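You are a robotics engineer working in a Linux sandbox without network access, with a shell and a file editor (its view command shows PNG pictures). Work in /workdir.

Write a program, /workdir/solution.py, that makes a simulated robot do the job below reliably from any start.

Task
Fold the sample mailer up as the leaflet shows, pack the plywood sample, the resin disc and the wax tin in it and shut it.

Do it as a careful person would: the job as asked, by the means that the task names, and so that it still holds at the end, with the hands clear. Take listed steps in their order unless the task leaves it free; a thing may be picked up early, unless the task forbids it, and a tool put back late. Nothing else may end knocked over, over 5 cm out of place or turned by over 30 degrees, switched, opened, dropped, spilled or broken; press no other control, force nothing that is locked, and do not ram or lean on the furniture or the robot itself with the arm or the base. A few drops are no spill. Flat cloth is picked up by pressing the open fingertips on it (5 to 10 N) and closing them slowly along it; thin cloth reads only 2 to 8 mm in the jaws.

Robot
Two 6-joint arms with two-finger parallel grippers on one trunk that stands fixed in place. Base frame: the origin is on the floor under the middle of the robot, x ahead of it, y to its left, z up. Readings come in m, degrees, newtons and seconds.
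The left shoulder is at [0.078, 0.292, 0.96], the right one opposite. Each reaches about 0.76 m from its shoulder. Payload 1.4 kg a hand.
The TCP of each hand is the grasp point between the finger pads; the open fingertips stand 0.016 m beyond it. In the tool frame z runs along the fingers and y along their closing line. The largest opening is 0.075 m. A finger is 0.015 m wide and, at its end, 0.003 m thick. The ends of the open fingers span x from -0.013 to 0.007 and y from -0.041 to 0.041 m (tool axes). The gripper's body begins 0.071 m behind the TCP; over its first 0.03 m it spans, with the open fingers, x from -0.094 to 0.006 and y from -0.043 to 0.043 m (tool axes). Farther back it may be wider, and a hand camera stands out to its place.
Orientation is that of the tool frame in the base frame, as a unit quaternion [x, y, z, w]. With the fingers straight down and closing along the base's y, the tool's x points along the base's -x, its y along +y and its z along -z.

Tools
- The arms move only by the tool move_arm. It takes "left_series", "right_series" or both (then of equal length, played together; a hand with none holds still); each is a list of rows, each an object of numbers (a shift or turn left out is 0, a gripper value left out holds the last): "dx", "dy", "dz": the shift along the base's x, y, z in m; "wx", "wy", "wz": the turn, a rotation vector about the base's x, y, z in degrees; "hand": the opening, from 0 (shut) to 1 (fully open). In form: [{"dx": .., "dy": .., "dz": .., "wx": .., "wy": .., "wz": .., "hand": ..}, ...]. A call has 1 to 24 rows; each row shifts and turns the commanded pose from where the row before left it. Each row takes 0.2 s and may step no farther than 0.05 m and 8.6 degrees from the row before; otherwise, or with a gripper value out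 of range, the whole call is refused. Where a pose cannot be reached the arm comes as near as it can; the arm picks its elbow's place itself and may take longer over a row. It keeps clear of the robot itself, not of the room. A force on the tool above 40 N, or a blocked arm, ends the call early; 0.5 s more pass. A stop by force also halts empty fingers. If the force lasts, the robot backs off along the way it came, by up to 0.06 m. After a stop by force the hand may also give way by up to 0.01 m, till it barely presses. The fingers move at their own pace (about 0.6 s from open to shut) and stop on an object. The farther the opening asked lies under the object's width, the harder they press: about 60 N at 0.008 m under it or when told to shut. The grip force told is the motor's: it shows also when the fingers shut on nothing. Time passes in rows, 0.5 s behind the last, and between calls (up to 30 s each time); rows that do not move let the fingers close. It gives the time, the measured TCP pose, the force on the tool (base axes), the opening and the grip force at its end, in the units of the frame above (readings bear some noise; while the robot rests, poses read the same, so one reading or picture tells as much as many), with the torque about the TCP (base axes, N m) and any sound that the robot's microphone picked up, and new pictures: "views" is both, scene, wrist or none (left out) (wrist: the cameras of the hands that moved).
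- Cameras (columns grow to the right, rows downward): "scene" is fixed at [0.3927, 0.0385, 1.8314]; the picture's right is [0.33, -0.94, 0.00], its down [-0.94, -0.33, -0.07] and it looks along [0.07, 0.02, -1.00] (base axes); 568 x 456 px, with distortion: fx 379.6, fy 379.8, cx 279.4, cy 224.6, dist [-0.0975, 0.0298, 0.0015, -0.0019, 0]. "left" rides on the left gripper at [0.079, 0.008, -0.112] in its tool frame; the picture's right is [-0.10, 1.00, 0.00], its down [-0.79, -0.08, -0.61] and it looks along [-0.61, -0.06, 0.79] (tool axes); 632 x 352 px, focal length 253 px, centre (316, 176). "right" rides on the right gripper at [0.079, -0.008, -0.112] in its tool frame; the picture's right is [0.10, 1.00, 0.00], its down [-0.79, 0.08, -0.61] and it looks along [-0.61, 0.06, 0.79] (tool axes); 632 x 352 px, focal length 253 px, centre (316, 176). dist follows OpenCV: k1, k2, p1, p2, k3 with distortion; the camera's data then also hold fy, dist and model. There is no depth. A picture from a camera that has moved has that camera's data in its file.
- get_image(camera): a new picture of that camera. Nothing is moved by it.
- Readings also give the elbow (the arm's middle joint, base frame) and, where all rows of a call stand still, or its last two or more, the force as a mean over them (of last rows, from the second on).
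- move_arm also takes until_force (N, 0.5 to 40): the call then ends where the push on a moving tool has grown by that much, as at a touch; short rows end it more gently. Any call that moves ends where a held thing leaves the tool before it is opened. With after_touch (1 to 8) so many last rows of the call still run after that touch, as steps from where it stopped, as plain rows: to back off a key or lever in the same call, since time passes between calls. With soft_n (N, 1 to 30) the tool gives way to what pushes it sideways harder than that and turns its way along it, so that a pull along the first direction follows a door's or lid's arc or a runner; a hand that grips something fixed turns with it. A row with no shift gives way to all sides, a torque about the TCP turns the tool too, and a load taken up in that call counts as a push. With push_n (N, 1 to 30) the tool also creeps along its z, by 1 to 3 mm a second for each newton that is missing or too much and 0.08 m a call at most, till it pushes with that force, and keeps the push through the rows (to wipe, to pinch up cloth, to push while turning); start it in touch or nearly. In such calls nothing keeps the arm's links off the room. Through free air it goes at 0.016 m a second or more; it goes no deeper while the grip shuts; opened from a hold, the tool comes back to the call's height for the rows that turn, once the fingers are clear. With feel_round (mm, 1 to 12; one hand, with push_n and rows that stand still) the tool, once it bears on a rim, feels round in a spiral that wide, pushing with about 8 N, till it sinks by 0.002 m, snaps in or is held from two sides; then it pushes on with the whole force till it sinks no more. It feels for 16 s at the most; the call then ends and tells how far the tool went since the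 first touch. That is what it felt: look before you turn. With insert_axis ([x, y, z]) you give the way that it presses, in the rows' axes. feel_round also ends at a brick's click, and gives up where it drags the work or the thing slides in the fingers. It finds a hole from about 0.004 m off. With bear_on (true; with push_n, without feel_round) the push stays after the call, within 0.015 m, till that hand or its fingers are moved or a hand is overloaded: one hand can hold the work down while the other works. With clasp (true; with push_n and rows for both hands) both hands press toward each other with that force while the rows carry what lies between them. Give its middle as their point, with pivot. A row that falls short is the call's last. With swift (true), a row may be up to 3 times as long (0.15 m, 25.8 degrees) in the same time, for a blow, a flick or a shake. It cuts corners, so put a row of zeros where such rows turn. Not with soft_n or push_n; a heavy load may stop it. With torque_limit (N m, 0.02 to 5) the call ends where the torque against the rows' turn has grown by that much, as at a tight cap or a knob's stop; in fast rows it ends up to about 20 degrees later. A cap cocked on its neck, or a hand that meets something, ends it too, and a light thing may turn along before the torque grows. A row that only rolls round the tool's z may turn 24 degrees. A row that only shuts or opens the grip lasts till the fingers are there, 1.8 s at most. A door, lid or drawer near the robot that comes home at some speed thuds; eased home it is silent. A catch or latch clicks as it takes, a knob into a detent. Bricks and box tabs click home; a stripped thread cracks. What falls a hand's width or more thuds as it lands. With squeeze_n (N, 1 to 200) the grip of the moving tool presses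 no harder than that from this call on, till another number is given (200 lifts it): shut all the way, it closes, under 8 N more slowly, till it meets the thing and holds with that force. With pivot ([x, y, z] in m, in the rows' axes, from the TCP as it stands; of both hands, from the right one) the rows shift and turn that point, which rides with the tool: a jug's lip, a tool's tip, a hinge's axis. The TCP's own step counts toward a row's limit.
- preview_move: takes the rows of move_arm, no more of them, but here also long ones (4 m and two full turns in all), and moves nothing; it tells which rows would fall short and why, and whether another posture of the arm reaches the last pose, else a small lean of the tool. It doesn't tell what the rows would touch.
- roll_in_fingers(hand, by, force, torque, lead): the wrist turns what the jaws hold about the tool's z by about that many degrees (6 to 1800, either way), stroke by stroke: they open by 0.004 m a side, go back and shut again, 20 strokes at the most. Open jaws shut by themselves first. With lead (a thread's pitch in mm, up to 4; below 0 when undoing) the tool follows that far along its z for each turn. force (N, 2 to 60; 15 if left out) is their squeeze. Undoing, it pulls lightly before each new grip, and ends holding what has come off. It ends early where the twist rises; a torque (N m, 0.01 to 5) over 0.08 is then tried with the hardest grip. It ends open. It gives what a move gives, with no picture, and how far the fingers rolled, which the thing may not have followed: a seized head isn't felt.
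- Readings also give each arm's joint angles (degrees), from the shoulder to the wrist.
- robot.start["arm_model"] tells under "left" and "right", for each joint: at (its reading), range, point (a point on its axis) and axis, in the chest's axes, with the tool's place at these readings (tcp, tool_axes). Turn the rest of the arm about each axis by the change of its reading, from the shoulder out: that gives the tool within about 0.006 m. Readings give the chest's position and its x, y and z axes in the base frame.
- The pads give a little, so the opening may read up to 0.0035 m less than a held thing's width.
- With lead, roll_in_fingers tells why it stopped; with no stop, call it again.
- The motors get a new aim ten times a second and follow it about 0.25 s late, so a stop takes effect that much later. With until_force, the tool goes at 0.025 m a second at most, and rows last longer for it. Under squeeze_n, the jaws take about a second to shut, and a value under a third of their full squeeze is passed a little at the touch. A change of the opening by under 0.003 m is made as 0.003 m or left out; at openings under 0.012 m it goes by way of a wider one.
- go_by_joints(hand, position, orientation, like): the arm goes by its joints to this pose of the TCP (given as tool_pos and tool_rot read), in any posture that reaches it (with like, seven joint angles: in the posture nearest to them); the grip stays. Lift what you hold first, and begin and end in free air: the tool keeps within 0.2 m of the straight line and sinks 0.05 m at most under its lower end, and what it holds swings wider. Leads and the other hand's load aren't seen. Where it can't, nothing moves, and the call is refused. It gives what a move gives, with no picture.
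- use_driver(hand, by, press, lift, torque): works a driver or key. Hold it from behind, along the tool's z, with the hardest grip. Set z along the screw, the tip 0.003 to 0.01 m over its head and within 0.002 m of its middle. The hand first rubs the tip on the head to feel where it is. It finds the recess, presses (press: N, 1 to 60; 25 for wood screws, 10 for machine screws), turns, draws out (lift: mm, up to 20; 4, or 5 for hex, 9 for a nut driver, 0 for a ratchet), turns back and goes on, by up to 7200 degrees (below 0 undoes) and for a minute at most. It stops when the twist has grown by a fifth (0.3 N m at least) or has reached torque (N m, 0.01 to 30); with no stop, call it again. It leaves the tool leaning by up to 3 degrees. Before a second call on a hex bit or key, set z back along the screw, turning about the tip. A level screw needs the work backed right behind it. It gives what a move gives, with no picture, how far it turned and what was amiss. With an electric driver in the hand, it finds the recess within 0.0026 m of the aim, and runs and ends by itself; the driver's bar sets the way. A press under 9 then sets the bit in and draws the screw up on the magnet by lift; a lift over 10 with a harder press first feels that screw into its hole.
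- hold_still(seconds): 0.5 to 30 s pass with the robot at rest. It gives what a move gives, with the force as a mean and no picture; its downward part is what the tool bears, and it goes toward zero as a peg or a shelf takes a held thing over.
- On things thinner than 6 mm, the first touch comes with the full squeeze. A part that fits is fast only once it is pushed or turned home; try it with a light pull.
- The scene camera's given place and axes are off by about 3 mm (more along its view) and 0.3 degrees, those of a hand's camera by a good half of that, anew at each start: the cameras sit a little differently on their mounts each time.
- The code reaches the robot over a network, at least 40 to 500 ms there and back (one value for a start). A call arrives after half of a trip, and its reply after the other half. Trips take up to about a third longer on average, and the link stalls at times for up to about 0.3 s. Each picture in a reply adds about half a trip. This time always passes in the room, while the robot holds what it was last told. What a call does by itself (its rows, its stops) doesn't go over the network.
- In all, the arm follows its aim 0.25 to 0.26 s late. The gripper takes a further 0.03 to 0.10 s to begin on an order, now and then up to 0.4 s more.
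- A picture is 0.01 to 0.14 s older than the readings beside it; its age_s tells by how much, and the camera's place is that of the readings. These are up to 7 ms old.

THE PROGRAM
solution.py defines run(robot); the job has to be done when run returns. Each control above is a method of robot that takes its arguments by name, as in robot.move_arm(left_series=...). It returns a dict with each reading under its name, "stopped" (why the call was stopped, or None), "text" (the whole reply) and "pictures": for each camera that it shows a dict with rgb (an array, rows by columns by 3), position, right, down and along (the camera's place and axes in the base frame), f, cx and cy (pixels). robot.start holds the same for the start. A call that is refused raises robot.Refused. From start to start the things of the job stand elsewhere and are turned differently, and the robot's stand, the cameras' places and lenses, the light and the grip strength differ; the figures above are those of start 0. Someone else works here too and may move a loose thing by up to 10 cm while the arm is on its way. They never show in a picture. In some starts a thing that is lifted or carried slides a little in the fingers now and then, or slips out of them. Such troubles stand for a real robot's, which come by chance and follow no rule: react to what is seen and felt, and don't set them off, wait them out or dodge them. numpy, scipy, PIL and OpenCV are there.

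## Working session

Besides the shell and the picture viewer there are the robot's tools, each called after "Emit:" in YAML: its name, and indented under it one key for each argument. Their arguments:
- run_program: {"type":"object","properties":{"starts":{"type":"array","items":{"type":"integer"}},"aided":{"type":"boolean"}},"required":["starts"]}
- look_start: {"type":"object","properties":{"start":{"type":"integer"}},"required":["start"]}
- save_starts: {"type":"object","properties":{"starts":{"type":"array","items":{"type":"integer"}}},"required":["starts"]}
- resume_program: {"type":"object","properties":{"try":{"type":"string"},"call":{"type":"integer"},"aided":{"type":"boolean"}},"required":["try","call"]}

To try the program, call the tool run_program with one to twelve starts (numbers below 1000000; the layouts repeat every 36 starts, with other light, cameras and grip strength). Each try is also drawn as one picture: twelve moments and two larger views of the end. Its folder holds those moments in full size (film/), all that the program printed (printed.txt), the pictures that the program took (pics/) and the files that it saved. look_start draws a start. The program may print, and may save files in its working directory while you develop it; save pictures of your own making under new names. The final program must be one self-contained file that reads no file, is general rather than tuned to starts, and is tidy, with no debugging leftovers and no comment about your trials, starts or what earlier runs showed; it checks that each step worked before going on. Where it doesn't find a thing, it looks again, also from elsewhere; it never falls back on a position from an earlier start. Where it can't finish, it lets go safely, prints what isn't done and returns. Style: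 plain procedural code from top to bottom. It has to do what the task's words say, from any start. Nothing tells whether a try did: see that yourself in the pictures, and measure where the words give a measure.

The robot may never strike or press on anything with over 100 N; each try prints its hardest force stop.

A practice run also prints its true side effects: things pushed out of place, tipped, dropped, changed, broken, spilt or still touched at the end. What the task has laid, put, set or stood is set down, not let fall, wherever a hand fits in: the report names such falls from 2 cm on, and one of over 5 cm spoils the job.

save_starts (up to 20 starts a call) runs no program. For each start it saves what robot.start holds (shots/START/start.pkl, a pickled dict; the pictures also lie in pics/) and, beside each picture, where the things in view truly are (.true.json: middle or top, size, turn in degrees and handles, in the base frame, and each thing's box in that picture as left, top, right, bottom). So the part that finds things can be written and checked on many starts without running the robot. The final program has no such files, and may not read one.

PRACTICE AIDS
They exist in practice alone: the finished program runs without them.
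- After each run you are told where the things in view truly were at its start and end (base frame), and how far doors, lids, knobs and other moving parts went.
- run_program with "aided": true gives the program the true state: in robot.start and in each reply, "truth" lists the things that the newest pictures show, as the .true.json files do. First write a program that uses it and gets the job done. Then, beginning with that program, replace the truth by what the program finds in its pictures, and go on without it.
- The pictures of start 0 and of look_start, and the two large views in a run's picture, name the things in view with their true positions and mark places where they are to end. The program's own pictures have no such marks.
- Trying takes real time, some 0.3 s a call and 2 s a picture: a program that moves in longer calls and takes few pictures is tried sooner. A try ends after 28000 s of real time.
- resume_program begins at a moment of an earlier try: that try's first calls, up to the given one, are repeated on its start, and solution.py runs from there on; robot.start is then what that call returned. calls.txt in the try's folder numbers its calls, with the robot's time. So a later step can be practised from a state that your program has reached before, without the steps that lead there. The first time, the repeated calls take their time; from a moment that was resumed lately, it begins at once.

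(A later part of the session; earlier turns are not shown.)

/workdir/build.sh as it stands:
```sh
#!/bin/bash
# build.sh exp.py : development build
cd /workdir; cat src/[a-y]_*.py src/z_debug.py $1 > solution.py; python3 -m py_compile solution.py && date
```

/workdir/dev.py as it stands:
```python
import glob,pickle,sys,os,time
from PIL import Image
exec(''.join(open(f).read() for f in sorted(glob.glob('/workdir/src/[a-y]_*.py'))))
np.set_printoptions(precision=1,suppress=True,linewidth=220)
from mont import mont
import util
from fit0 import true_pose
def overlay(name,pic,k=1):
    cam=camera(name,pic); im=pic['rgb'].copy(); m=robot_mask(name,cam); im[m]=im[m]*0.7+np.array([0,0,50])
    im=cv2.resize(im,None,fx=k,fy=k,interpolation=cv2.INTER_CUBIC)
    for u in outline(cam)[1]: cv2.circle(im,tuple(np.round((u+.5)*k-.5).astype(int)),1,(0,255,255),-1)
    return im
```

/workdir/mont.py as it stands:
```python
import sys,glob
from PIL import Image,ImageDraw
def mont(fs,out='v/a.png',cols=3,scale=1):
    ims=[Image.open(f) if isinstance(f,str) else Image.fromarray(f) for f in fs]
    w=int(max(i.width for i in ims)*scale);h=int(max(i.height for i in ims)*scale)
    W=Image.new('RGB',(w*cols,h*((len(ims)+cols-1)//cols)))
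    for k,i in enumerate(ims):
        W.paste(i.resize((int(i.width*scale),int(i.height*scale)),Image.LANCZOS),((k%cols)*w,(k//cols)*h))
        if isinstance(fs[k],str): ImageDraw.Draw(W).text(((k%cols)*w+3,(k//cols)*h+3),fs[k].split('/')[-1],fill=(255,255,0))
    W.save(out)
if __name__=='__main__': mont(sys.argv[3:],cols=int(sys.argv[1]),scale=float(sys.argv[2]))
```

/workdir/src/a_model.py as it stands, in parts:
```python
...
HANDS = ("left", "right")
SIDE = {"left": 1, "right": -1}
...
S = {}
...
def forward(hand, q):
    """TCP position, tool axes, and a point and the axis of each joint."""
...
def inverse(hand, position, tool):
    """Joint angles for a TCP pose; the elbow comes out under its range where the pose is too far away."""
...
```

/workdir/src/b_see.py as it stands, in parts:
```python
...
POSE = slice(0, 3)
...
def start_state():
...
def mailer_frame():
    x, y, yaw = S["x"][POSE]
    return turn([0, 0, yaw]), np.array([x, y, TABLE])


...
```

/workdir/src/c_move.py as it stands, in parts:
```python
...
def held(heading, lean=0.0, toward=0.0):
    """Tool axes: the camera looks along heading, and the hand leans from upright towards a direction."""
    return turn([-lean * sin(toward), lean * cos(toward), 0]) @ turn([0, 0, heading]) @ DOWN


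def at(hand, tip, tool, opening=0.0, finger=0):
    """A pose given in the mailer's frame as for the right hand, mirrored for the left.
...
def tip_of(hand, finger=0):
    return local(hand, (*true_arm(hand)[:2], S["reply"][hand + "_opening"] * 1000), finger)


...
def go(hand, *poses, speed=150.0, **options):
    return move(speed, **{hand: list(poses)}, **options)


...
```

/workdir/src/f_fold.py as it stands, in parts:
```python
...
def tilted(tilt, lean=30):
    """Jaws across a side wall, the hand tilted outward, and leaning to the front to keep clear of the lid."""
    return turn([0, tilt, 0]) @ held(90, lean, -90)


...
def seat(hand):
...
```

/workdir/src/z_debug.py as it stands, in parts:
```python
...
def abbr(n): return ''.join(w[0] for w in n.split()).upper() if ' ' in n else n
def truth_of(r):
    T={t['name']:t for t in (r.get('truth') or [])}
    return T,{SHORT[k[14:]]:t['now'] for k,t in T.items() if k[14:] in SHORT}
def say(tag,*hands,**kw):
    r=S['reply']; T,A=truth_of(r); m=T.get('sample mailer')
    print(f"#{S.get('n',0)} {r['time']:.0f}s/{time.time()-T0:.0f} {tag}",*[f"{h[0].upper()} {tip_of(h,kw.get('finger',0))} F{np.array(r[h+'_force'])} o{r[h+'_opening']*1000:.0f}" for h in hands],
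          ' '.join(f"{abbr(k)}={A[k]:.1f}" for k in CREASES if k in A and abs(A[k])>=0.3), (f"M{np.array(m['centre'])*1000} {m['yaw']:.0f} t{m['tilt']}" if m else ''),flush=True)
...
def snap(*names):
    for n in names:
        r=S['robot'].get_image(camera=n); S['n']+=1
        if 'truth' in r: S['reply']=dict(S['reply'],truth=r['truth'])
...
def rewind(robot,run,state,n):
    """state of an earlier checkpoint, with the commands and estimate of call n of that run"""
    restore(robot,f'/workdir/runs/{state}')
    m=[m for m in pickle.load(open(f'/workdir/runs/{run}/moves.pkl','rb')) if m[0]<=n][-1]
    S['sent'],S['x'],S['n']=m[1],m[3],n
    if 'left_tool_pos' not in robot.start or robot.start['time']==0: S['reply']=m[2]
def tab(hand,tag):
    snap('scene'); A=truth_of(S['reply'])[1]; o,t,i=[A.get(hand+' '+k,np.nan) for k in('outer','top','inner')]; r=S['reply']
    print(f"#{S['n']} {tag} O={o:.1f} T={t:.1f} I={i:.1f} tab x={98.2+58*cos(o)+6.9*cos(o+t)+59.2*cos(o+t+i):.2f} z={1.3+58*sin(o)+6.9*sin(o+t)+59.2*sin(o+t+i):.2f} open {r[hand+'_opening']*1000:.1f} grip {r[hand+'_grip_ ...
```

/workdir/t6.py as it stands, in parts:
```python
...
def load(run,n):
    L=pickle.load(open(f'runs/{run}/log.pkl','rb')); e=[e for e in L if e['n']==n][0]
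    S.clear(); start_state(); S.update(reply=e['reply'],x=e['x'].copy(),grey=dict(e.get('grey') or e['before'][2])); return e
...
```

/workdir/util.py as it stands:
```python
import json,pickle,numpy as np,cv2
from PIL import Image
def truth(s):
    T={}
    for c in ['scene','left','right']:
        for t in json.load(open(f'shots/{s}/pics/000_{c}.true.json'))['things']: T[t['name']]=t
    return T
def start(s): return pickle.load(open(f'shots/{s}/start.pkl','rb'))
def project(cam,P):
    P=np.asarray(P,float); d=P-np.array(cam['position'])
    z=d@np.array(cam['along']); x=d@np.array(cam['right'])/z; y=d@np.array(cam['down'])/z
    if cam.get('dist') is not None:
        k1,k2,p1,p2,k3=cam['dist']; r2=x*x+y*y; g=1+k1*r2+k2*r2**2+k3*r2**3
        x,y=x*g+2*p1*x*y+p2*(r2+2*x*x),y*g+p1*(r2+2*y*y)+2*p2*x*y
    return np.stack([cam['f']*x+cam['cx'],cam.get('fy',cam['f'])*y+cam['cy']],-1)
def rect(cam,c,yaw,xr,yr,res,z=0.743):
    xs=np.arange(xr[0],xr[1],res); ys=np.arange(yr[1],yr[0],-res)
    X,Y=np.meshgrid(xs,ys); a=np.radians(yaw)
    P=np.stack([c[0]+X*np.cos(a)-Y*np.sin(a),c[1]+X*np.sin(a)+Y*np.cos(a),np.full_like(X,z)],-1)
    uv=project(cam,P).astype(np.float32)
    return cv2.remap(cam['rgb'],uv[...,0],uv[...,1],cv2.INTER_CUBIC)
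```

```bash
cd /workdir && cat > t9.py <<'E'
exec(open('/workdir/dev.py').read())
start_state()
K=np.array([80,80,80,10,10,10.])
def comp(h,pose,tip):
    q=inverse(h,*pose[:2]); P,T,pts,ax=forward(h,q)
    J=np.array([np.cross(ax[j],(tip-pts[j])/1000) for j in range(6)]).T
    return J@np.diag(1/K)@J.T*1000
def ratio(h,x,y,tool,op):
    pose=at(h,(x,y,1),tool,op,-1); r,o=mailer_frame(); tip=o+r@[x*-SIDE[h],y,1]
    C=comp(h,pose,tip); u=r@[SIDE[h],0,0]
    return f"{h[0]} zz={C[2,2]:.2f} zu={C[2]@u:.2f} uu={u@C@u:.2f} xu={C[0]@u:.2f} net={C[2,2]-0.6*C[2]@u:.2f}"
for pose in ((404,11,-90),(422,29,-94.5),(415,22,-92),(380,0,-90),(430,-20,-87)):
    S['x'][POSE]=pose; print(pose)
    for name,x,y,tool,op in (('now',222,-20,tilted(6,26),60),('75/5',222,-20,tilted(5,26),75),('lean 15',222,-20,tilted(5,15),75),('lean 5',222,-20,tilted(5,5),75),('wing',138,166,held(90,22,-77),60)):
        print('  ',name,*[ratio(h,x,y,tool,op) for h in HANDS],sep=' | ')
E
python3 t9.py
```

```text
(404, 11, -90)
   | now | l zz=2.23 zu=0.62 uu=5.28 xu=1.34 net=1.86 | r zz=2.26 zu=0.83 uu=5.54 xu=1.62 net=1.76
   | 75/5 | l zz=2.21 zu=0.51 uu=5.42 xu=1.58 net=1.90 | r zz=2.23 zu=0.70 uu=5.71 xu=1.83 net=1.81
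   | lean 15 | l zz=1.70 zu=0.23 uu=5.30 xu=1.34 net=1.56 | r zz=1.74 zu=0.38 uu=5.53 xu=1.58 net=1.51
   | lean 5 | l zz=1.60 zu=0.02 uu=5.20 xu=1.09 net=1.59 | r zz=1.64 zu=0.11 uu=5.38 xu=1.31 net=1.58
   | wing | l zz=4.51 zu=0.85 uu=7.33 xu=0.66 net=4.00 | r zz=4.61 zu=0.98 uu=7.46 xu=0.66 net=4.02
(422, 29, -94.5)
   | now | l zz=2.59 zu=0.10 uu=5.22 xu=0.07 net=2.53 | r zz=2.27 zu=1.23 uu=6.17 xu=2.55 net=1.53
   | 75/5 | l zz=2.60 zu=0.01 uu=5.28 xu=0.32 net=2.59 | r zz=2.23 zu=1.06 uu=6.37 xu=2.70 net=1.59
   | lean 15 | l zz=2.04 zu=-0.11 uu=5.26 xu=0.16 net=2.10 | r zz=1.78 zu=0.66 uu=6.07 xu=2.47 net=1.39
   | lean 5 | l zz=1.92 zu=-0.20 uu=5.24 xu=0.01 net=2.04 | r zz=1.70 zu=0.31 uu=5.81 xu=2.15 net=1.51
   | wing | l zz=4.95 zu=0.50 uu=7.51 xu=-0.22 net=4.65 | r zz=4.71 zu=1.23 uu=7.67 xu=1.26 net=3.97
(415, 22, -92)
   | now | l zz=2.41 zu=0.35 uu=5.20 xu=0.71 net=2.20 | r zz=2.30 zu=1.03 uu=5.85 xu=2.05 net=1.68
   | 75/5 | l zz=2.41 zu=0.26 uu=5.30 xu=0.96 net=2.25 | r zz=2.26 zu=0.89 uu=6.03 xu=2.23 net=1.73
   | lean 15 | l zz=1.87 zu=0.06 uu=5.24 xu=0.76 net=1.83 | r zz=1.79 zu=0.52 uu=5.80 xu=1.99 net=1.48
   | lean 5 | l zz=1.76 zu=-0.09 uu=5.19 xu=0.55 net=1.81 | r zz=1.70 zu=0.21 uu=5.60 xu=1.69 net=1.57
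   | wing | l zz=4.74 zu=0.68 uu=7.41 xu=0.24 net=4.34 | r zz=4.71 zu=1.10 uu=7.60 xu=0.90 net=4.05
(380, 0, -90)
   | now | l zz=2.01 zu=0.76 uu=5.32 xu=1.67 net=1.55 | r zz=2.01 zu=0.76 uu=5.32 xu=1.67 net=1.55
   | 75/5 | l zz=1.98 zu=0.64 uu=5.50 xu=1.89 net=1.60 | r zz=1.98 zu=0.64 uu=5.50 xu=1.89 net=1.60
   | lean 15 | l zz=1.50 zu=0.32 uu=5.32 xu=1.64 net=1.30 | r zz=1.50 zu=0.32 uu=5.32 xu=1.64 net=1.30
   | lean 5 | l zz=1.41 zu=0.07 uu=5.17 xu=1.36 net=1.37 | r zz=1.41 zu=0.07 uu=5.17 xu=1.36 net=1.37
   | wing | l zz=4.20 zu=0.96 uu=7.18 xu=0.84 net=3.63 | r zz=4.20 zu=0.96 uu=7.18 xu=0.84 net=3.63
(430, -20, -87)
   | now | l zz=2.40 zu=1.06 uu=5.93 xu=2.12 net=1.77 | r zz=2.62 zu=0.28 uu=5.32 xu=0.45 net=2.45
   | 75/5 | l zz=2.37 zu=0.91 uu=6.11 xu=2.30 net=1.82 | r zz=2.62 zu=0.19 uu=5.40 xu=0.70 net=2.51
   | lean 15 | l zz=1.89 zu=0.54 uu=5.88 xu=2.06 net=1.57 | r zz=2.07 zu=0.02 uu=5.36 xu=0.51 net=2.06
   | lean 5 | l zz=1.80 zu=0.23 uu=5.68 xu=1.76 net=1.66 | r zz=1.95 zu=-0.12 uu=5.32 xu=0.33 net=2.02
   | wing | l zz=4.88 zu=1.10 uu=7.70 xu=0.94 net=4.22 | r zz=5.04 zu=0.61 uu=7.61 xu=-0.03 net=4.67
```

```bash
cd /workdir && cat > f.sh <<'E'
#!/bin/bash
# f.sh RUN START FROM TO [drop-regex]: lines between two stage marks
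sed -n "/== stage $3/,/== stage $4/p" runs/$1_start$2/printed.txt | sed -E "s/ (${5:-xxx})=[-0-9.~]+//g; s/np\.(float|int)64//g" | cut -c1-${W:-200}
E
chmod +x f.sh; ./f.sh 060 0 5 7 "RFE|RBE|lid|RW|LW" | grep -v "push\|free\|   est" ; echo; ./f.sh 060 15 5 6 "RFE|RBE|lid|RW|LW|RT" | grep -v "push\|free\|   est" | tail -24; echo;  ./f.sh 060 16 5 6 "RFE|RBE|lid|RW|LW|RT" | grep -v "push\|free\|   est" | tail -19
```

```text
== stage 5
#358 454s/717 held L [ 64.6  58.8 168.2] F[ 6.5  0.3 -0.1] o0 front=69.6 back=83.7 flap=6.1 RT=1.1 M[403.  10. 741.] -90 t0
#365 466s/735 held L [ 37.7 -54.5  48.5] F[-2.8  0.3  0.5] o0 front=85.5 back=79.1 LFE=88.2 LBE=84.0 RT=1.1 M[404.  10. 741.] -90 t0
#368 470s/743 squared front=81.4 back=79.1 RT=1.1 M[404.  11. 741.] -90 t0
#377 482s/762 up L [182.5 -22.   65. ] F[ 0.   0.6 -1.4] o60 front=81.3 back=79.0 LFE=88.2 LBE=84.0 LO=0.4 LT=2.2 LI=-1.5 M[405.  11. 741.] -90 t0
#387 494s/785 up L [188.8 -19.6  65.4] F[2.  1.9 0. ] o60 front=81.3 back=79.0 LFE=88.2 LBE=84.0 LO=12.6 LT=29.2 LI=14.5 M[405.  12. 741.] -90 t0
#392 499s/796 up L [171.4 -20.4  54.9] F[ 0.5  1.6 -1.5] o70 front=81.3 back=79.0 LFE=88.2 LBE=84.0 LO=8.4 LT=51.2 LI=12.3 M[405.  12. 741.] -90 t0
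#395 504s/805 over L [113.1 -19.1  19.4] F[-1.2  2.   2.4] o70 front=80.4 back=76.4 LFE=94.4 LBE=94.3 LT=153.9 LI=9.5 M[406.  12. 741.] -90 t0
#397 506s/810 creased front=80.3 back=76.3 LFE=88.3 LBE=84.1 LT=88.6 LI=3.6 M[406.  12. 741.] -90 t0
#399 511s/817 gripped L [155.5 -13.8  38.2] F[-0.9  0.6  0.4] o2 front=80.3 back=76.3 LFE=88.2 LBE=84.1 LO=0.6 LT=84.9 LI=4.3 RT=1.0 M[406.  13. 741.] -90 t0
#402 516s/828 raised L [110.2 -14.4  93.6] F[ 0.   2.6 -3.2] o2 front=80.3 back=76.3 LFE=88.2 LBE=84.1 LO=70.9 LT=29.3 LI=-2.2 M[406.  14. 742.] -90 t0
#406 520s/836 raised front=80.3 back=76.3 LT=54.8 LI=0.9 RT=1.0 M[407.  14. 741.] -90 t0
#408 522s/841 before L [150.1 -17.1  17.6] F[0.4 0.7 3. ] o54 front=80.3 back=76.3 LFE=88.2 LBE=84.1 LO=53.1 LT=96.3 LI=4.0 RT=1.0 M[407.  14. 741.] -90 t0
#418 533s/861 narrowed L [86.4  1.2 12.9] F[ 0.9 -3.1 -1.3] o30 front=80.2 back=76.6 LFE=89.1 LBE=88.9 LO=88.7 LT=78.7 LI=80.3 M[407.  14. 741.] -90 t0
#420 535s/865 squeezed L [93.3  0.6 12.7] F[-0.3  2.   0.5] o8 front=80.2 back=76.6 LFE=89.9 LBE=89.9 LO=90.4 LT=67.3 LI=112.7 RO=0.3 M[408.  14. 741.] -90 t0
#424 light O=89.7 T=71.1 I=102.6 tab x=85.18 z=2.76 open 13.2 grip 5 F[ 0.9 -0.2  0. ] tip [93.6  1.4 26.7]
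#426 dragged O=89.9 T=69.6 I=108.8 tab x=90.08 z=2.54 open 10.2 grip 6 F[-2.1  0.8  9.5] tip [95.   1.7 16. ]
#428 open O=89.7 T=69.7 I=108.7 tab x=90.08 z=2.56 open 18.2 grip 0 F[-1.5  0.7  0. ] tip [95.8  0.7 14.4]
#431 light O=90.0 T=68.8 I=111.3 tab x=91.87 z=2.60 open 8.6 grip 39 F[ 1.5 -1.2  0.1] tip [95.3  0.9 27.4]
#433 dragged O=90.4 T=69.4 I=110.6 tab x=91.73 z=2.48 open 8.6 grip 40 F[-11.2   1.6  30. ] tip [97.8 -0.4 20.6]
#435 open O=90.0 T=69.2 I=105.8 tab x=86.59 z=2.78 open 17.5 grip 0 F[ 0.6 -1.3  1.7] tip [96.  -0.8 13.6]
#438 light O=89.4 T=73.2 I=98.8 tab x=83.37 z=2.83 open 14.5 grip 5 F[-0.9  0.3 -0.4] tip [94.1  0.8 26.8]
#440 dragged O=89.9 T=69.5 I=108.3 tab x=89.47 z=2.58 open 10.9 grip 4 F[-2.8  1.4  8.9] tip [95.2  2.6 16.5]
#442 open O=89.7 T=69.8 I=108.1 tab x=89.56 z=2.57 open 17.8 grip 0 F[-0.3  1.   2.1] tip [95.3  1.5 15.4]
#445 light O=90.1 T=69.2 I=110.9 tab x=91.85 z=2.54 open 8.6 grip 51 F[-3.3  3.5 -0.1] tip [95.7  0.  26.9]
#447 dragged O=90.1 T=71.2 I=108.9 tab x=91.77 z=2.31 open 9.2 grip 6 F[-0.2 -0.9  5.4] tip [96.2  3.5 15.9]
#449 open O=89.9 T=69.8 I=104.6 tab x=85.95 z=2.79 open 18.2 grip 0 F[-0.2  0.4  1. ] tip [96.1  0.9 13.6]
#456 571s/945 pressed L [93.6 -7.5 65.7] F[-3.3  1.5 10.5] o0 front=80.1 back=76.6 LFE=88.3 LBE=89.3 LO=52.7 LT=60.4 LI=56.6 RO=0.3 M[409.  15. 741.] -90 t0
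   pic 461 scene 0.63
   pic 461 left 0.59
#461 575s/955 locked LFE=88.3 LBE=84.1 LO=51.7 LT=60.3 LI=56.6 RO=0.3 RT=0.9 M[410.  15. 741.] -90 t0
   checkpoint 461
== stage 6
   pic 465 left 0.62
#481 600s/992 up R [185.  -20.6  60. ] F[-0.3 -0.5 -0.9] o60 front=80.1 back=76.5 LFE=88.2 LBE=72.3 LO=41.8 LT=55.9 LI=64.2 RT=2.2 RI=-1.3 M[410.  16. 741.] -91 t0
#490 611s/1011 up R [189.3 -18.9  62.3] F[ 0.3 -3.6 -1.5] o60 front=80.1 back=76.5 LFE=88.2 LBE=72.3 LO=41.7 LT=56.0 LI=64.2 RO=9.2 RT=32.7 RI=15.7 M[410.  16. 741.] -91 t0
#495 616s/1022 up R [171.4 -19.1  54.8] F[-1.6 -2.5  1.8] o70 front=80.1 back=76.5 LFE=88.2 LBE=72.3 LO=41.6 LI=64.1 RO=9.2 RT=48.8 RI=14.8 M[411.  16. 741.] -91 t0
#498 622s/1033 over R [111.7 -17.9  19. ] F[-1.4 -2.9  2.7] o70 front=80.1 back=76.1 LFE=88.2 LBE=72.3 LO=41.6 LI=64.1 RT=153.2 RI=11.9 M[411.  15. 741.] -91 t0
#500 624s/1038 creased front=80.1 back=76.1 LFE=88.2 LBE=72.3 LO=41.6 LI=64.1 RT=88.3 RI=4.9 M[411.  15. 741.] -91 t0
#502 628s/1046 gripped R [156.8 -13.3  37.4] F[3.3 1.4 0.2] o2 front=80.1 back=76.1 LFE=88.2 LBE=72.3 LO=41.5 LI=64.1 RT=84.7 RI=4.8 M[411.  15. 741.] -91 t0
#505 633s/1057 raised R [111.9 -13.2  92. ] F[ 0.5 -2.3 -2.4] o2 front=80.1 back=76.1 LFE=88.2 LBE=72.3 LO=41.4 LI=64.1 RO=69.7 RT=29.7 RI=-1.1 M[412.  15. 741.] -91 t0
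#509 638s/1067 raised front=80.1 back=76.1 LFE=88.2 LBE=72.3 LO=41.4 LT=56.3 LI=64.0 RT=55.0 RI=2.1 M[412.  15. 741.] -91 t0
#511 640s/1072 before R [152.2 -14.2  16. ] F[ 0.7 -1.6  2.9] o54 front=80.1 back=76.0 LFE=88.2 LBE=72.3 LO=41.4 LI=64.0 RO=52.1 RT=96.3 RI=5.4 M[412.  14. 741.] -91 t0
#521 651s/1096 narrowed R [87.   2.8 11.4] F[1.4 2.2 0.5] o30 front=80.1 back=76.5 LFE=88.2 LBE=72.3 LO=41.4 LI=63.9 RO=88.9 RT=78.8 RI=80.9 M[413.  14. 741.] -91 t0
#523 653s/1100 squeezed R [93.9  1.7 11. ] F[-0.8 -0.5  1.4] o8 front=80.1 back=76.5 LFE=88.1 LBE=72.3 LO=41.4 LI=63.9 RO=90.4 RT=67.3 RI=112.7 M[413.  14. 741.] -91 t0
#527 light O=89.5 T=70.5 I=104.5 tab x=86.55 z=2.73 open 12.5 grip 6 F[ 0.1  0.4 -0.2] tip [95.2  2.1 24.8]
   !! 528 ['stopped in row 5 (right hand): the held thing left the tool; the commanded pose is now the measured one']
#529 dragged O=89.9 T=69.6 I=110.5 tab x=91.84 z=2.52 open 9.2 grip 9 F[-1.3 -1.5  3.7] tip [96.7  3.2 14.2]
#531 open O=89.3 T=72.5 I=100.3 tab x=84.22 z=2.81 open 18.2 grip 1 F[0.7 0.5 1.4] tip [94.2  2.  13.1]
#534 light O=89.3 T=72.6 I=100.3 tab x=84.32 z=2.79 open 14.5 grip 2 F[-0.1 -0.3  0.3] tip [94.4  0.1 24.6]
   !! 535 ['stopped in row 5 (right hand): the held thing left the tool; the commanded pose is now the measured one']
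#536 dragged O=89.8 T=69.6 I=107.4 tab x=88.64 z=2.62 open 11.9 grip 4 F[-0.8 -1.   1. ] tip [95.6  2.5 13.3]
#538 open O=89.6 T=69.9 I=107.1 tab x=88.63 z=2.62 open 17.8 grip 0 F[ 1.1  1.7 -1.6] tip [96.2 -0.2 12. ]
#541 light O=89.7 T=69.8 I=107.2 tab x=88.63 z=2.61 open 11.2 grip 3 F[0.4 0.1 0.1] tip [96.1 -0.3 25.6]
#543 dragged O=89.7 T=69.9 I=107.8 tab x=89.35 z=2.57 open 11.2 grip 3 F[-1.2 -2.2  5.2] tip [95.5  2.2 14.8]
#545 open O=89.7 T=69.9 I=107.8 tab x=89.35 z=2.57 open 18.2 grip 0 F[-0.7 -1.   0.5] tip [96.3  0.9 12. ]
#548 light O=90.0 T=68.8 I=111.3 tab x=91.87 z=2.60 open 8.6 grip 51 F[3.2 2.9 0. ] tip [95.7  0.7 25.5]
#550 dragged O=90.0 T=70.5 I=109.5 tab x=91.70 z=2.40 open 9.2 grip 6 F[-0.5  0.1  6.9] tip [95.1  3.6 14.4]
#552 open O=89.5 T=70.5 I=104.6 tab x=86.65 z=2.72 open 18.2 grip 0 F[-0.7  0.9  1.9] tip [95.6  1.4 13.1]
#557 686s/1175 pressed R [96.6 -7.6 64.8] F[-4.9 -3.7  8.4] o0 front=80.0 back=77.0 LFE=88.0 LBE=72.2 LO=41.3 LI=63.4 RO=89.4 RT=71.3 RI=103.6 M[416.  14. 741.] -91 t0
   pic 562 left 0.57
#562 691s/1184 locked LFE=88.0 LO=41.3 LT=56.8 LI=63.4 RO=89.4 RT=71.0 RI=103.7 M[416.  14. 741.] -91 t0
   checkpoint 562
== stage 7

#370 459s/786 over L [110.9 -17.3  22.3] F[-0.6  1.5  1.2] o70 front=81.7 back=76.2 LFE=94.2 LBE=94.1 LO=0.5 LT=149.8 LI=13.1 M[411.  19. 741.] -92 t0
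#372 461s/790 creased front=81.7 back=76.1 LFE=93.1 LBE=84.1 LT=85.9 LI=6.3 M[411.  19. 741.] -92 t0
#374 466s/800 gripped L [156.1 -12.6  39.8] F[ 2.5  0.  -0.7] o2 front=81.7 back=76.1 LFE=93.1 LBE=84.1 LT=82.6 LI=6.9 M[412.  19. 741.] -92 t0
#377 470s/811 raised L [110.1 -14.7  94.4] F[-0.2  2.1 -3. ] o2 front=81.7 back=76.1 LFE=93.1 LBE=84.0 LO=70.1 LT=27.9 LI=0.4 M[411.  20. 742.] -91 t0
#381 475s/821 raised front=81.7 back=76.1 LT=52.7 LI=3.4 M[412.  21. 741.] -91 t0
#383 477s/827 before L [149.6 -16.6  20.6] F[ 2.3  1.2 -1.3] o54 front=81.7 back=76.1 LFE=93.1 LBE=84.0 LO=53.0 LT=91.2 LI=6.6 M[412.  21. 741.] -91 t0
#393 488s/850 narrowed L [86.8  1.2 13.6] F[ 0.3 -1.6 -0.4] o30 front=81.7 back=76.3 LFE=89.1 LBE=88.9 LO=88.7 LT=78.3 LI=81.5 M[412.  21. 741.] -91 t0
#395 489s/854 squeezed L [93.1  1.9 13.6] F[-0.2  2.5 -0.1] o8 front=81.5 back=76.3 LFE=89.8 LBE=89.8 LO=90.3 LT=68.3 LI=111.8 M[413.  21. 742.] -92 t0
#399 light O=89.5 T=72.0 I=101.2 tab x=84.64 z=2.77 open 13.7 grip 7 F[ 4.1 -2.6  0.4] tip [93.4  1.4 27.5]
#401 dragged O=90.1 T=67.8 I=112.2 tab x=91.81 z=2.70 open 8.6 grip 36 F[-4.3  0.6 14.4] tip [95.9  3.6 18.4]
#403 open O=89.9 T=69.0 I=105.4 tab x=85.98 z=2.88 open 17.6 grip 0 F[ 0.2 -0.3  2.1] tip [95.1  3.  16. ]
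#406 light O=89.9 T=69.3 I=106.7 tab x=87.62 z=2.70 open 11.5 grip 6 F[-1.6  1.3 -0.8] tip [94.1  0.3 27.7]
#408 dragged O=90.2 T=69.1 I=111.0 tab x=91.85 z=2.54 open 8.6 grip 39 F[-5.   2.5  0.9] tip [96.4  3.4 16. ]
#410 open O=90.0 T=68.8 I=106.3 tab x=86.71 z=2.81 open 17.6 grip 1 F[ 0.3 -0.6  0.4] tip [95.7  2.9 15.4]
#413 light O=89.2 T=74.1 I=97.5 tab x=82.94 z=2.84 open 15.1 grip 3 F[ 2.7 -1.8  0.1] tip [94.3  2.3 28. ]
#415 dragged O=90.2 T=69.2 I=110.9 tab x=91.85 z=2.53 open 8.6 grip 12 F[-1.7  1.2  8.7] tip [95.9  3.4 16.6]
#417 open O=90.0 T=69.0 I=105.0 tab x=85.57 z=2.90 open 17.6 grip 1 F[-1.4 -0.7  2.2] tip [95.5  3.1 16.2]
#420 light O=89.3 T=73.1 I=99.3 tab x=83.79 z=2.80 open 14.4 grip 4 F[ 1.1 -1.  -0.3] tip [94.9  2.  28.1]
#422 dragged O=90.0 T=70.7 I=109.5 tab x=91.89 z=2.38 open 8.6 grip 52 F[-7.4  2.9  4.6] tip [97.   3.4 14.7]
#424 open O=89.9 T=69.5 I=105.7 tab x=86.79 z=2.74 open 17.6 grip 0 F[-1.1 -0.7 -0.2] tip [96.1  1.9 13.7]
#430 523s/932 pressed L [95.4 -6.5 66.5] F[ 0.  -0.4  8.1] o0 front=81.4 back=77.0 LFE=89.3 LBE=89.2 LO=89.4 LT=70.8 LI=104.2 M[415.  22. 741.] -92 t0
#435 528s/940 locked LFE=89.3 LBE=89.2 LO=89.5 LT=70.8 LI=104.0 M[415.  22. 741.] -92 t0
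   checkpoint 435
== stage 6

#470 615s/1000 narrowed L [89.   0.4 11.3] F[ 0.6 -1.5  0.7] o29 front=81.2 back=77.4 LFE=89.2 LBE=89.0 LO=88.8 LT=79.9 LI=83.2 M[420.  28. 741.] -94 t0
#472 616s/1004 squeezed L [93.   0.4 11.1] F[0.9 1.9 1. ] o8 front=81.1 back=77.5 LFE=89.9 LBE=89.9 LO=90.4 LT=67.6 LI=112.4 M[420.  28. 741.] -94 t0
#476 light O=90.1 T=69.1 I=111.0 tab x=91.86 z=2.55 open 8.6 grip 33 F[ 1.6 -0.9  0.3] tip [94.7 -1.6 24.9]
#478 dragged O=90.4 T=71.2 I=108.9 tab x=91.76 z=2.28 open 8.6 grip 33 F[-13.4   3.7  31.9] tip [97.4 -3.3 17.3]
#480 open O=90.2 T=71.6 I=107.4 tab x=90.62 z=2.26 open 17.8 grip 0 F[-0.5  0.1 -0.6] tip [95.9 -2.8 11.4]
#483 light O=90.3 T=71.8 I=108.3 tab x=91.74 z=2.22 open 8.6 grip 44 F[ 2.7 -2.1  2.5] tip [95.1 -2.1 24.9]
#485 dragged O=90.3 T=74.6 I=105.6 tab x=91.75 z=1.90 open 9.5 grip 5 F[-2.1  0.6  7.7] tip [95.4  1.2 13.4]
#487 open O=89.8 T=74.4 I=104.6 tab x=90.52 z=1.99 open 18.4 grip 0 F[-0.8 -1.1  0.7] tip [94.8 -0.3 12. ]
#490 light O=89.8 T=77.5 I=102.8 tab x=91.77 z=1.62 open 8.9 grip 44 F[-0.3  1.   0.7] tip [95.2 -2.3 24.8]
#492 dragged O=89.6 T=79.4 I=101.0 tab x=91.83 z=1.42 open 9.5 grip 4 F[-3.   2.1  6. ] tip [95.1  0.9 13.6]
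#494 open O=89.5 T=78.8 I=100.3 tab x=90.50 z=1.51 open 18.6 grip 0 F[-0.9  0.9  2.1] tip [95.3 -0.8 12.6]
#497 light O=89.8 T=79.0 I=101.3 tab x=91.74 z=1.44 open 8.9 grip 44 F[0.  1.  0.1] tip [95.6 -2.1 25.7]
   !! 498 ['heard: click']
#499 dragged O=89.9 T=80.8 I=99.6 tab x=91.80 z=1.22 open 9.7 grip 5 F[-2.1  3.7  5.9] tip [94.5  0.7 13.9]
#501 open O=89.6 T=81.0 I=98.2 tab x=90.56 z=1.24 open 18.4 grip 0 F[-0.7  1.3  0.6] tip [94.8 -1.5 12.4]
#508 652s/1090 pressed L [92.8 -8.5 62.7] F[-1.5  1.   8.8] o0 front=88.3 back=88.3 LFE=89.9 LBE=89.9 LO=90.4 LT=94.0 LI=85.4 M[422.  29. 741.] -94 t0
#513 657s/1099 locked LFE=89.4 LBE=89.4 LO=89.5 LT=94.1 LI=85.2 M[422.  29. 741.] -94 t0
   checkpoint 513
== stage 6
```

```bash
cd /workdir && cat > d10.py <<'E'
# d10.py RUN A B names...: true crease angles per call
import sys,pickle,glob
exec(open('/workdir/dev.py').read()); exec(open('/workdir/src/z_debug.py').read())
run,a,b=sys.argv[1],int(sys.argv[2]),int(sys.argv[3]); names=sys.argv[4].split(','); hand=sys.argv[5]
start_state()
for n,sent,r,x in pickle.load(open(glob.glob(f'runs/{run}*/moves.pkl')[0],'rb')):
    S['reply']=r; S['x']=x; S['sent']=sent
    if a<=n<=b:
        T,A=truth_of(r); A={abbr(k):v for k,v in A.items()}; m=T.get('sample mailer')
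        print(n,round(r['time'],1),*[f"{k}={A.get(k,np.nan):.1f}" for k in names],tip_of(hand),'F',r[hand+'_force'],f"o{r[hand+'_opening']*1000:.1f} g{r[hand+'_grip_force']:.0f}",m and m['tilt'],'click' if 'click' in r['text'] else '')
E
python3 d10.py 060_start16 468 510 front,back,LFE,LBE,LO,LT,LI left; python3 d10.py 060_start0 446 458 front,back,LFE,LBE,LO,LT,LI left;  python3 d10.py 060_start20 400 412 front,back,LFE,LBE,LO,LT,LI left
```

```text
468 613.1 front=81.2 back=77.3 LFE=89.5 LBE=89.6 LO=88.6 LT=81.1 LI=69.4 [82.4  0.8 12.4] F [-0.1, -0.2, 1.4] o40.2 g0 0 
469 614.6 front=81.2 back=77.4 LFE=89.2 LBE=89.0 LO=88.8 LT=79.9 LI=83.3 [89.   0.4 11.3] F [0.6, -1.5, 0.7] o29.4 g0 0 
471 616.1 front=81.1 back=77.5 LFE=89.9 LBE=89.9 LO=90.4 LT=67.6 LI=112.4 [93.   0.4 11.1] F [0.9, 1.9, 1.0] o8.4 g53 0 
473 617.4 front=81.1 back=77.5 LFE=89.5 LBE=89.5 LO=90.0 LT=67.0 LI=113.0 [94.2  0.8 11.3] F [3.9, -2.0, -0.4] o8.4 g53 0 
474 618.8 front=81.1 back=77.5 LFE=89.5 LBE=89.4 LO=89.9 LT=70.3 LI=102.2 [93.7 -1.9 24.6] F [2.2, -1.8, -3.3] o18.4 g0 0 
475 620.8 front=81.1 back=77.6 LFE=89.6 LBE=89.6 LO=90.1 LT=69.1 LI=111.0 [94.7 -1.6 24.9] F [1.6, -0.9, 0.3] o8.6 g33 0 
477 622.9 front=81.1 back=77.6 LFE=89.9 LBE=89.9 LO=90.4 LT=70.9 LI=109.3 [97.4 -3.3 17.3] F [-13.4, 3.7, 31.9] o8.6 g33 0 
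479 624.2 front=81.1 back=77.7 LFE=89.8 LBE=89.8 LO=90.3 LT=71.6 LI=107.4 [95.9 -2.8 11.4] F [-0.5, 0.1, -0.6] o17.8 g0 0 
481 625.7 front=81.1 back=77.8 LFE=89.5 LBE=89.5 LO=90.0 LT=71.6 LI=107.4 [95.  -1.6 24.5] F [-0.6, 0.3, -2.0] o17.8 g0 0 
482 627.3 front=81.1 back=77.9 LFE=89.7 LBE=89.7 LO=90.2 LT=71.9 LI=108.3 [95.1 -2.1 24.9] F [2.7, -2.1, 2.5] o8.6 g44 0 
484 629.4 front=81.1 back=78.0 LFE=89.8 LBE=89.9 LO=90.4 LT=74.6 LI=105.6 [95.4  1.2 13.4] F [-2.1, 0.6, 7.7] o9.5 g5 0 
486 631.2 front=81.1 back=78.2 LFE=89.5 LBE=89.4 LO=89.9 LT=74.3 LI=104.7 [94.8 -0.3 12. ] F [-0.8, -1.1, 0.7] o18.4 g0 0 
488 632.8 front=81.1 back=78.3 LFE=89.3 LBE=89.3 LO=89.5 LT=76.8 LI=102.3 [95.1 -1.9 24.4] F [0.1, -0.1, -2.0] o18.4 g0 0 
489 634.3 front=81.1 back=78.4 LFE=89.4 LBE=89.7 LO=89.7 LT=77.7 LI=102.7 [95.2 -2.3 24.8] F [-0.3, 1.0, 0.7] o8.9 g44 0 
491 636.5 front=81.1 back=78.6 LFE=89.3 LBE=89.6 LO=89.6 LT=79.4 LI=101.0 [95.1  0.9 13.6] F [-3.0, 2.1, 6.0] o9.5 g4 0 
493 638.3 front=81.1 back=78.7 LFE=89.3 LBE=89.4 LO=89.5 LT=78.8 LI=100.3 [95.3 -0.8 12.6] F [-0.9, 0.9, 2.1] o18.6 g0 0 
495 639.8 front=81.1 back=78.8 LFE=89.3 LBE=89.4 LO=89.5 LT=78.9 LI=100.3 [95.4 -2.  24.7] F [0.8, 0.2, -1.8] o18.6 g0 0 
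496 641.4 front=81.1 back=78.9 LFE=89.4 LBE=89.8 LO=89.8 LT=79.1 LI=101.3 [95.6 -2.1 25.7] F [0.0, 1.0, 0.1] o8.9 g44 0 
498 643.5 front=86.3 back=79.5 LFE=89.4 LBE=89.6 LO=89.6 LT=80.7 LI=99.7 [94.5  0.7 13.9] F [-2.1, 3.7, 5.9] o9.7 g5 0 click
500 645.4 front=88.2 back=86.9 LFE=89.4 LBE=89.4 LO=89.6 LT=81.0 LI=98.2 [94.8 -1.5 12.4] F [-0.7, 1.3, 0.6] o18.4 g0 0 
502 646.7 front=88.2 back=87.1 LFE=89.4 LBE=89.4 LO=89.6 LT=81.0 LI=98.2 [95.5 -2.5 12.5] F [-2.0, 1.4, 2.0] o30.5 g0 0 
503 648.7 front=88.2 back=87.9 LFE=89.4 LBE=89.4 LO=89.6 LT=81.0 LI=98.2 [94.1 -8.5 76.2] F [-0.4, 0.9, -1.8] o0.0 g36 0 
504 649.7 front=88.3 back=88.2 LFE=89.4 LBE=89.4 LO=89.6 LT=82.6 LI=96.6 [93.5 -8.5 64.5] F [-0.2, 0.0, 4.4] o0.0 g37 0 
505 650.6 front=88.3 back=88.2 LFE=89.4 LBE=89.4 LO=89.5 LT=87.0 LI=92.3 [94.  -8.4 63.7] F [-1.4, 1.2, 5.7] o0.0 g37 0 
506 651.6 front=88.3 back=88.2 LFE=89.4 LBE=89.4 LO=89.5 LT=89.9 LI=89.4 [93.6 -8.5 63.3] F [-1.5, 1.2, 5.6] o0.0 g36 0 
507 652.5 front=88.3 back=88.3 LFE=89.9 LBE=89.9 LO=90.4 LT=94.0 LI=85.4 [92.8 -8.5 62.7] F [-1.5, 1.0, 8.8] o0.0 g36 0 
509 654.5 front=88.3 back=88.3 LFE=89.4 LBE=nan LO=89.5 LT=94.1 LI=nan [169.8 -12.9 106. ] F [2.9, -0.8, -1.1] o0.0 g37 0 
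510 657.2 front=nan back=nan LFE=89.4 LBE=89.4 LO=89.5 LT=94.1 LI=85.2 [170.2 -13.3 106.1] F [2.0, -0.3, -0.4] o0.0 g37 0 
446 562.0 front=80.1 back=77.1 LFE=89.6 LBE=89.6 LO=90.1 LT=71.2 LI=108.9 [96.2  3.5 15.9] F [-0.2, -0.9, 5.4] o9.2 g6 0 
448 563.8 front=80.1 back=77.2 LFE=89.4 LBE=89.4 LO=89.9 LT=69.8 LI=104.7 [96.1  0.9 13.6] F [-0.2, 0.4, 1.0] o18.2 g0 0 
450 565.3 front=80.1 back=77.2 LFE=89.1 LBE=89.1 LO=89.0 LT=74.8 LI=93.0 [95.3  0.4 13.6] F [0.9, -1.9, -1.3] o30.4 g1 0 
451 566.9 front=80.1 back=77.2 LFE=88.3 LBE=87.4 LO=83.6 LT=63.8 LI=58.5 [93.9 -7.3 77.8] F [-0.7, 2.1, -0.6] o0.0 g43 0 
452 567.8 front=80.1 back=77.1 LFE=88.3 LBE=83.7 LO=51.0 LT=60.6 LI=56.3 [93.6 -8.1 66.5] F [-1.3, 0.5, 4.9] o0.0 g43 0 
453 568.8 front=80.1 back=77.0 LFE=88.3 LBE=84.6 LO=51.3 LT=60.6 LI=56.4 [93.6 -8.  66.1] F [-3.4, 2.5, 6.2] o0.0 g43 0 
454 569.7 front=80.1 back=76.9 LFE=88.3 LBE=86.4 LO=51.8 LT=60.5 LI=56.4 [93.8 -7.8 66.1] F [-1.9, 1.0, 7.9] o0.0 g42 0 
455 570.7 front=80.1 back=76.7 LFE=88.3 LBE=89.0 LO=52.6 LT=60.4 LI=56.6 [93.6 -7.5 65.7] F [-3.3, 1.5, 10.5] o0.0 g42 0 
457 572.6 front=80.1 back=76.5 LFE=88.3 LBE=nan LO=51.7 LT=60.3 LI=56.6 [171.1 -10.9 110.7] F [4.0, -1.8, -1.2] o0.0 g43 0 
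458 575.4 front=nan back=nan LFE=88.3 LBE=84.1 LO=51.7 LT=60.3 LI=56.6 [170.6 -11.2 110.4] F [0.3, -0.1, -1.0] o0.0 g43 0 
400 471.3 front=80.6 back=78.3 LFE=89.3 LBE=89.5 LO=89.6 LT=78.2 LI=102.1 [95.3  1.8 12.5] F [-0.5, 0.8, 6.3] o9.6 g5 0 
402 472.9 front=80.6 back=78.4 LFE=89.3 LBE=89.3 LO=89.5 LT=77.8 LI=101.3 [94.8 -0.  10.8] F [-1.9, 0.8, 0.0] o18.4 g0 0 
404 474.2 front=80.6 back=78.4 LFE=89.3 LBE=89.3 LO=89.5 LT=77.9 LI=101.2 [93.3 -0.5 10.6] F [0.2, 0.0, 1.5] o30.4 g0 0 
405 476.2 front=80.6 back=78.5 LFE=89.3 LBE=89.3 LO=89.5 LT=78.0 LI=101.1 [91.7 -7.5 76.2] F [0.5, 0.5, -1.0] o0.0 g37 0 
406 477.1 front=80.6 back=78.5 LFE=89.3 LBE=89.4 LO=89.5 LT=78.0 LI=101.1 [91.5 -7.4 64.4] F [-4.5, 2.9, 6.1] o0.0 g38 0 
407 477.9 front=80.6 back=78.6 LFE=89.3 LBE=89.5 LO=89.5 LT=78.0 LI=101.1 [91.1 -6.3 63.4] F [-0.6, 0.2, 2.8] o0.0 g38 0 
408 478.8 front=80.6 back=78.7 LFE=89.3 LBE=89.4 LO=89.5 LT=80.1 LI=99.1 [90.7 -6.2 62.7] F [-0.9, 0.7, 5.1] o0.0 g37 0 click
409 479.6 front=87.4 back=79.2 LFE=89.4 LBE=89.7 LO=89.6 LT=81.6 LI=97.6 [90.8 -6.2 61.9] F [-1.4, 1.0, 7.5] o0.0 g37 0 
410 480.5 front=88.2 back=87.8 LFE=89.4 LBE=89.4 LO=89.5 LT=86.2 LI=93.1 [90.7 -6.2 61.6] F [-1.5, 0.5, 5.9] o0.0 g38 0 
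411 481.4 front=88.3 back=87.8 LFE=89.4 LBE=89.4 LO=89.7 LT=94.8 LI=85.7 [90.4 -5.8 60.3] F [-1.2, -0.4, 8.5] o0.0 g38 0 
```

```bash
cd /workdir && ls runs/060_start0/*.pkl | xargs -n1 basename | tr '\n' ' '; sed -n 417,423p runs/060_start0/calls.txt | cut -c1-160; ./f.sh 060 27 1 3 "RW|RBE|RFE|LFE|LBE" | grep -v "push\|free\| up " | cut -c1-220
```

```text
log.pkl moves.pkl state_117.pkl state_201.pkl state_260.pkl state_302.pkl state_343.pkl state_461.pkl state_562.pkl state_630.pkl state_705.pkl state_723.pkl 417 533.3 s move_arm
418 533.5 s get_image
419 534.8 s move_arm
420 535.0 s get_image
421 536.1 s move_arm
422 537.5 s move_arm
423 538.6 s move_arm
== stage 1
   est  [333.6   1.6 -88.5] 
   est  [334.    2.4 -88.9] LW=16~1
   est  [334.3   2.6 -88.9] LW=32~1
#223 261s/443 wedged L [ 90.9 163.8   2.7] F[3.  2.5 0.2] o0 LW=51.8 M[346.   0. 742.] -88 t0
#226 268s/459 lifted L [ 84.6  18.6 197.8] F[ 4.1  4.8 -0.4] o0 front=66.7 back=10.1 lid=4.9 flap=-0.8 LW=34.6 LO=2.9 RO=3.3 M[319.  -2. 785.] -89 t67
   guess {'front': 30} 0
#233 276s/475 check front front=27.7 LW=32.9 LO=0.8 RO=0.8 M[348.  -1. 742.] -89 t0
   est  [334.9   0.5 -90. ] front=25~1 LW=32~1
#242 288s/492 wedged L [ 89.8 164.7   2.1] F[ 1.9  0.9 -1.1] o0 front=27.7 lid=0.4 flap=-0.8 LW=51.4 RO=0.8 M[349.  -1. 741.] -89 t0
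#245 295s/509 lifted L [ 85.3  71.8 109.8] F[ 4.5  2.5 -3.1] o0 front=27.8 back=78.3 lid=5.7 flap=-1.3 LW=35.3 LO=0.4 RO=0.7 M[350.   0. 741.] -90 t0
   guess {'back': 40} 0
#252 302s/522 check back front=27.8 back=39.3 lid=1.0 LW=33.0 RO=0.7 M[350.   0. 741.] -90 t0
   est  [337.2   1.9 -90.7] front=27~1 back=40~0 LW=34~1
   checkpoint 252
== stage 2
   pic 266 scene 0.51
   pic 266 left 0.0
   pic 266 right 0.0
   guess {'front': 50} 11376
   pic 266 left 0.0
   pic 266 right 0.0
#266 319s/547 check front front=28.3 M[411.   0. 752.] -90 t12
   est  [396.3  -1.5 -91.5] front=50~1 back=40~0 LW=34~1
   pic 279 left 0.0
   !! 288 ['stopped in row 1 (right hand): the force on the tool passed its limit at 40 N (the readings are from after the stop); the commanded pose is now the measured one']
#289 351s/594 held L [ 39.8 -85.1  40.6] F[ 0.  -0.1  0.6] o0 front=33.9 back=35.2 lid=-0.3 LO=0.5 RO=0.3 M[431.  -2. 741.] -95 t0
   pic 294 scene 0.58
   pic 294 left 0.0
   guess {'front': 80} 24
#294 356s/604 check front front=30.6 back=36.5 M[446.  -4. 741.] -102 t0
   est  [ 392.7   -0.9 -100.8] front=81~4 back=40~0 LW=34~1
   !! 308 ['left hand out of reach, approached as far as the arm can: row 14 (row 14: the arm is stretched; short by 0.013 m and 0.0 degrees)']
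#316 390s/657 held L [ 61.1 -93.2  94.5] F[ 2.4 -0.7  0.3] o0 back=88.9 lid=7.1 flap=2.4 LW=31.3 RI=1.2 M[312.  11. 742.] -55 t0
   pic 321 scene 0.0
   pic 321 right 0.0
   guess {'back': 110} 29226
   pic 321 scene 0.0
   pic 321 right 0.0
#321 396s/670 check back front=30.7 back=45.8 lid=0.7 flap=1.4 LW=31.3 RI=0.5 M[313.   9. 742.] -55 t0
   est  [ 392.7   -0.9 -100.8] front=81~4 back=110~6 lid=2~4 LW=34~1
   checkpoint 321
== stage 3
```

```bash
cd /workdir
cat > exp.py <<'E'


def experiment(robot):
    rewind(robot,'060_start0','060_start0/state_343.pkl',420)
    hand='left'
    def across(x, opening, z, lean, y):
        return at(hand, (x, y, z), tilted(0, lean), opening)
    go(hand, across(94, 14, 12, 32, 0), squeeze_n=200); tab(hand,'open')
    go(hand, across(94, 14, 16, 44, 28)); tab(hand,'leant')
    go(hand, across(94, 7.5, 16, 44, 28)); tab(hand,'grip')
    go(hand, across(94, 7.5, 11, 44, 28)); tab(hand,'low')
    for lean in range(46,62,2):
        go(hand, across(94, 7.5, 11, lean, 28)); tab(hand,f'lean {lean}'); say('')
        if S['reply'][hand+'_force'][2]>22: break
    snap('left','right')
    go(hand, across(94, 18, 11, lean, 28)); tab(hand,'open')
E
./build.sh exp.py
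```

```text
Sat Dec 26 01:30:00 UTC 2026
```

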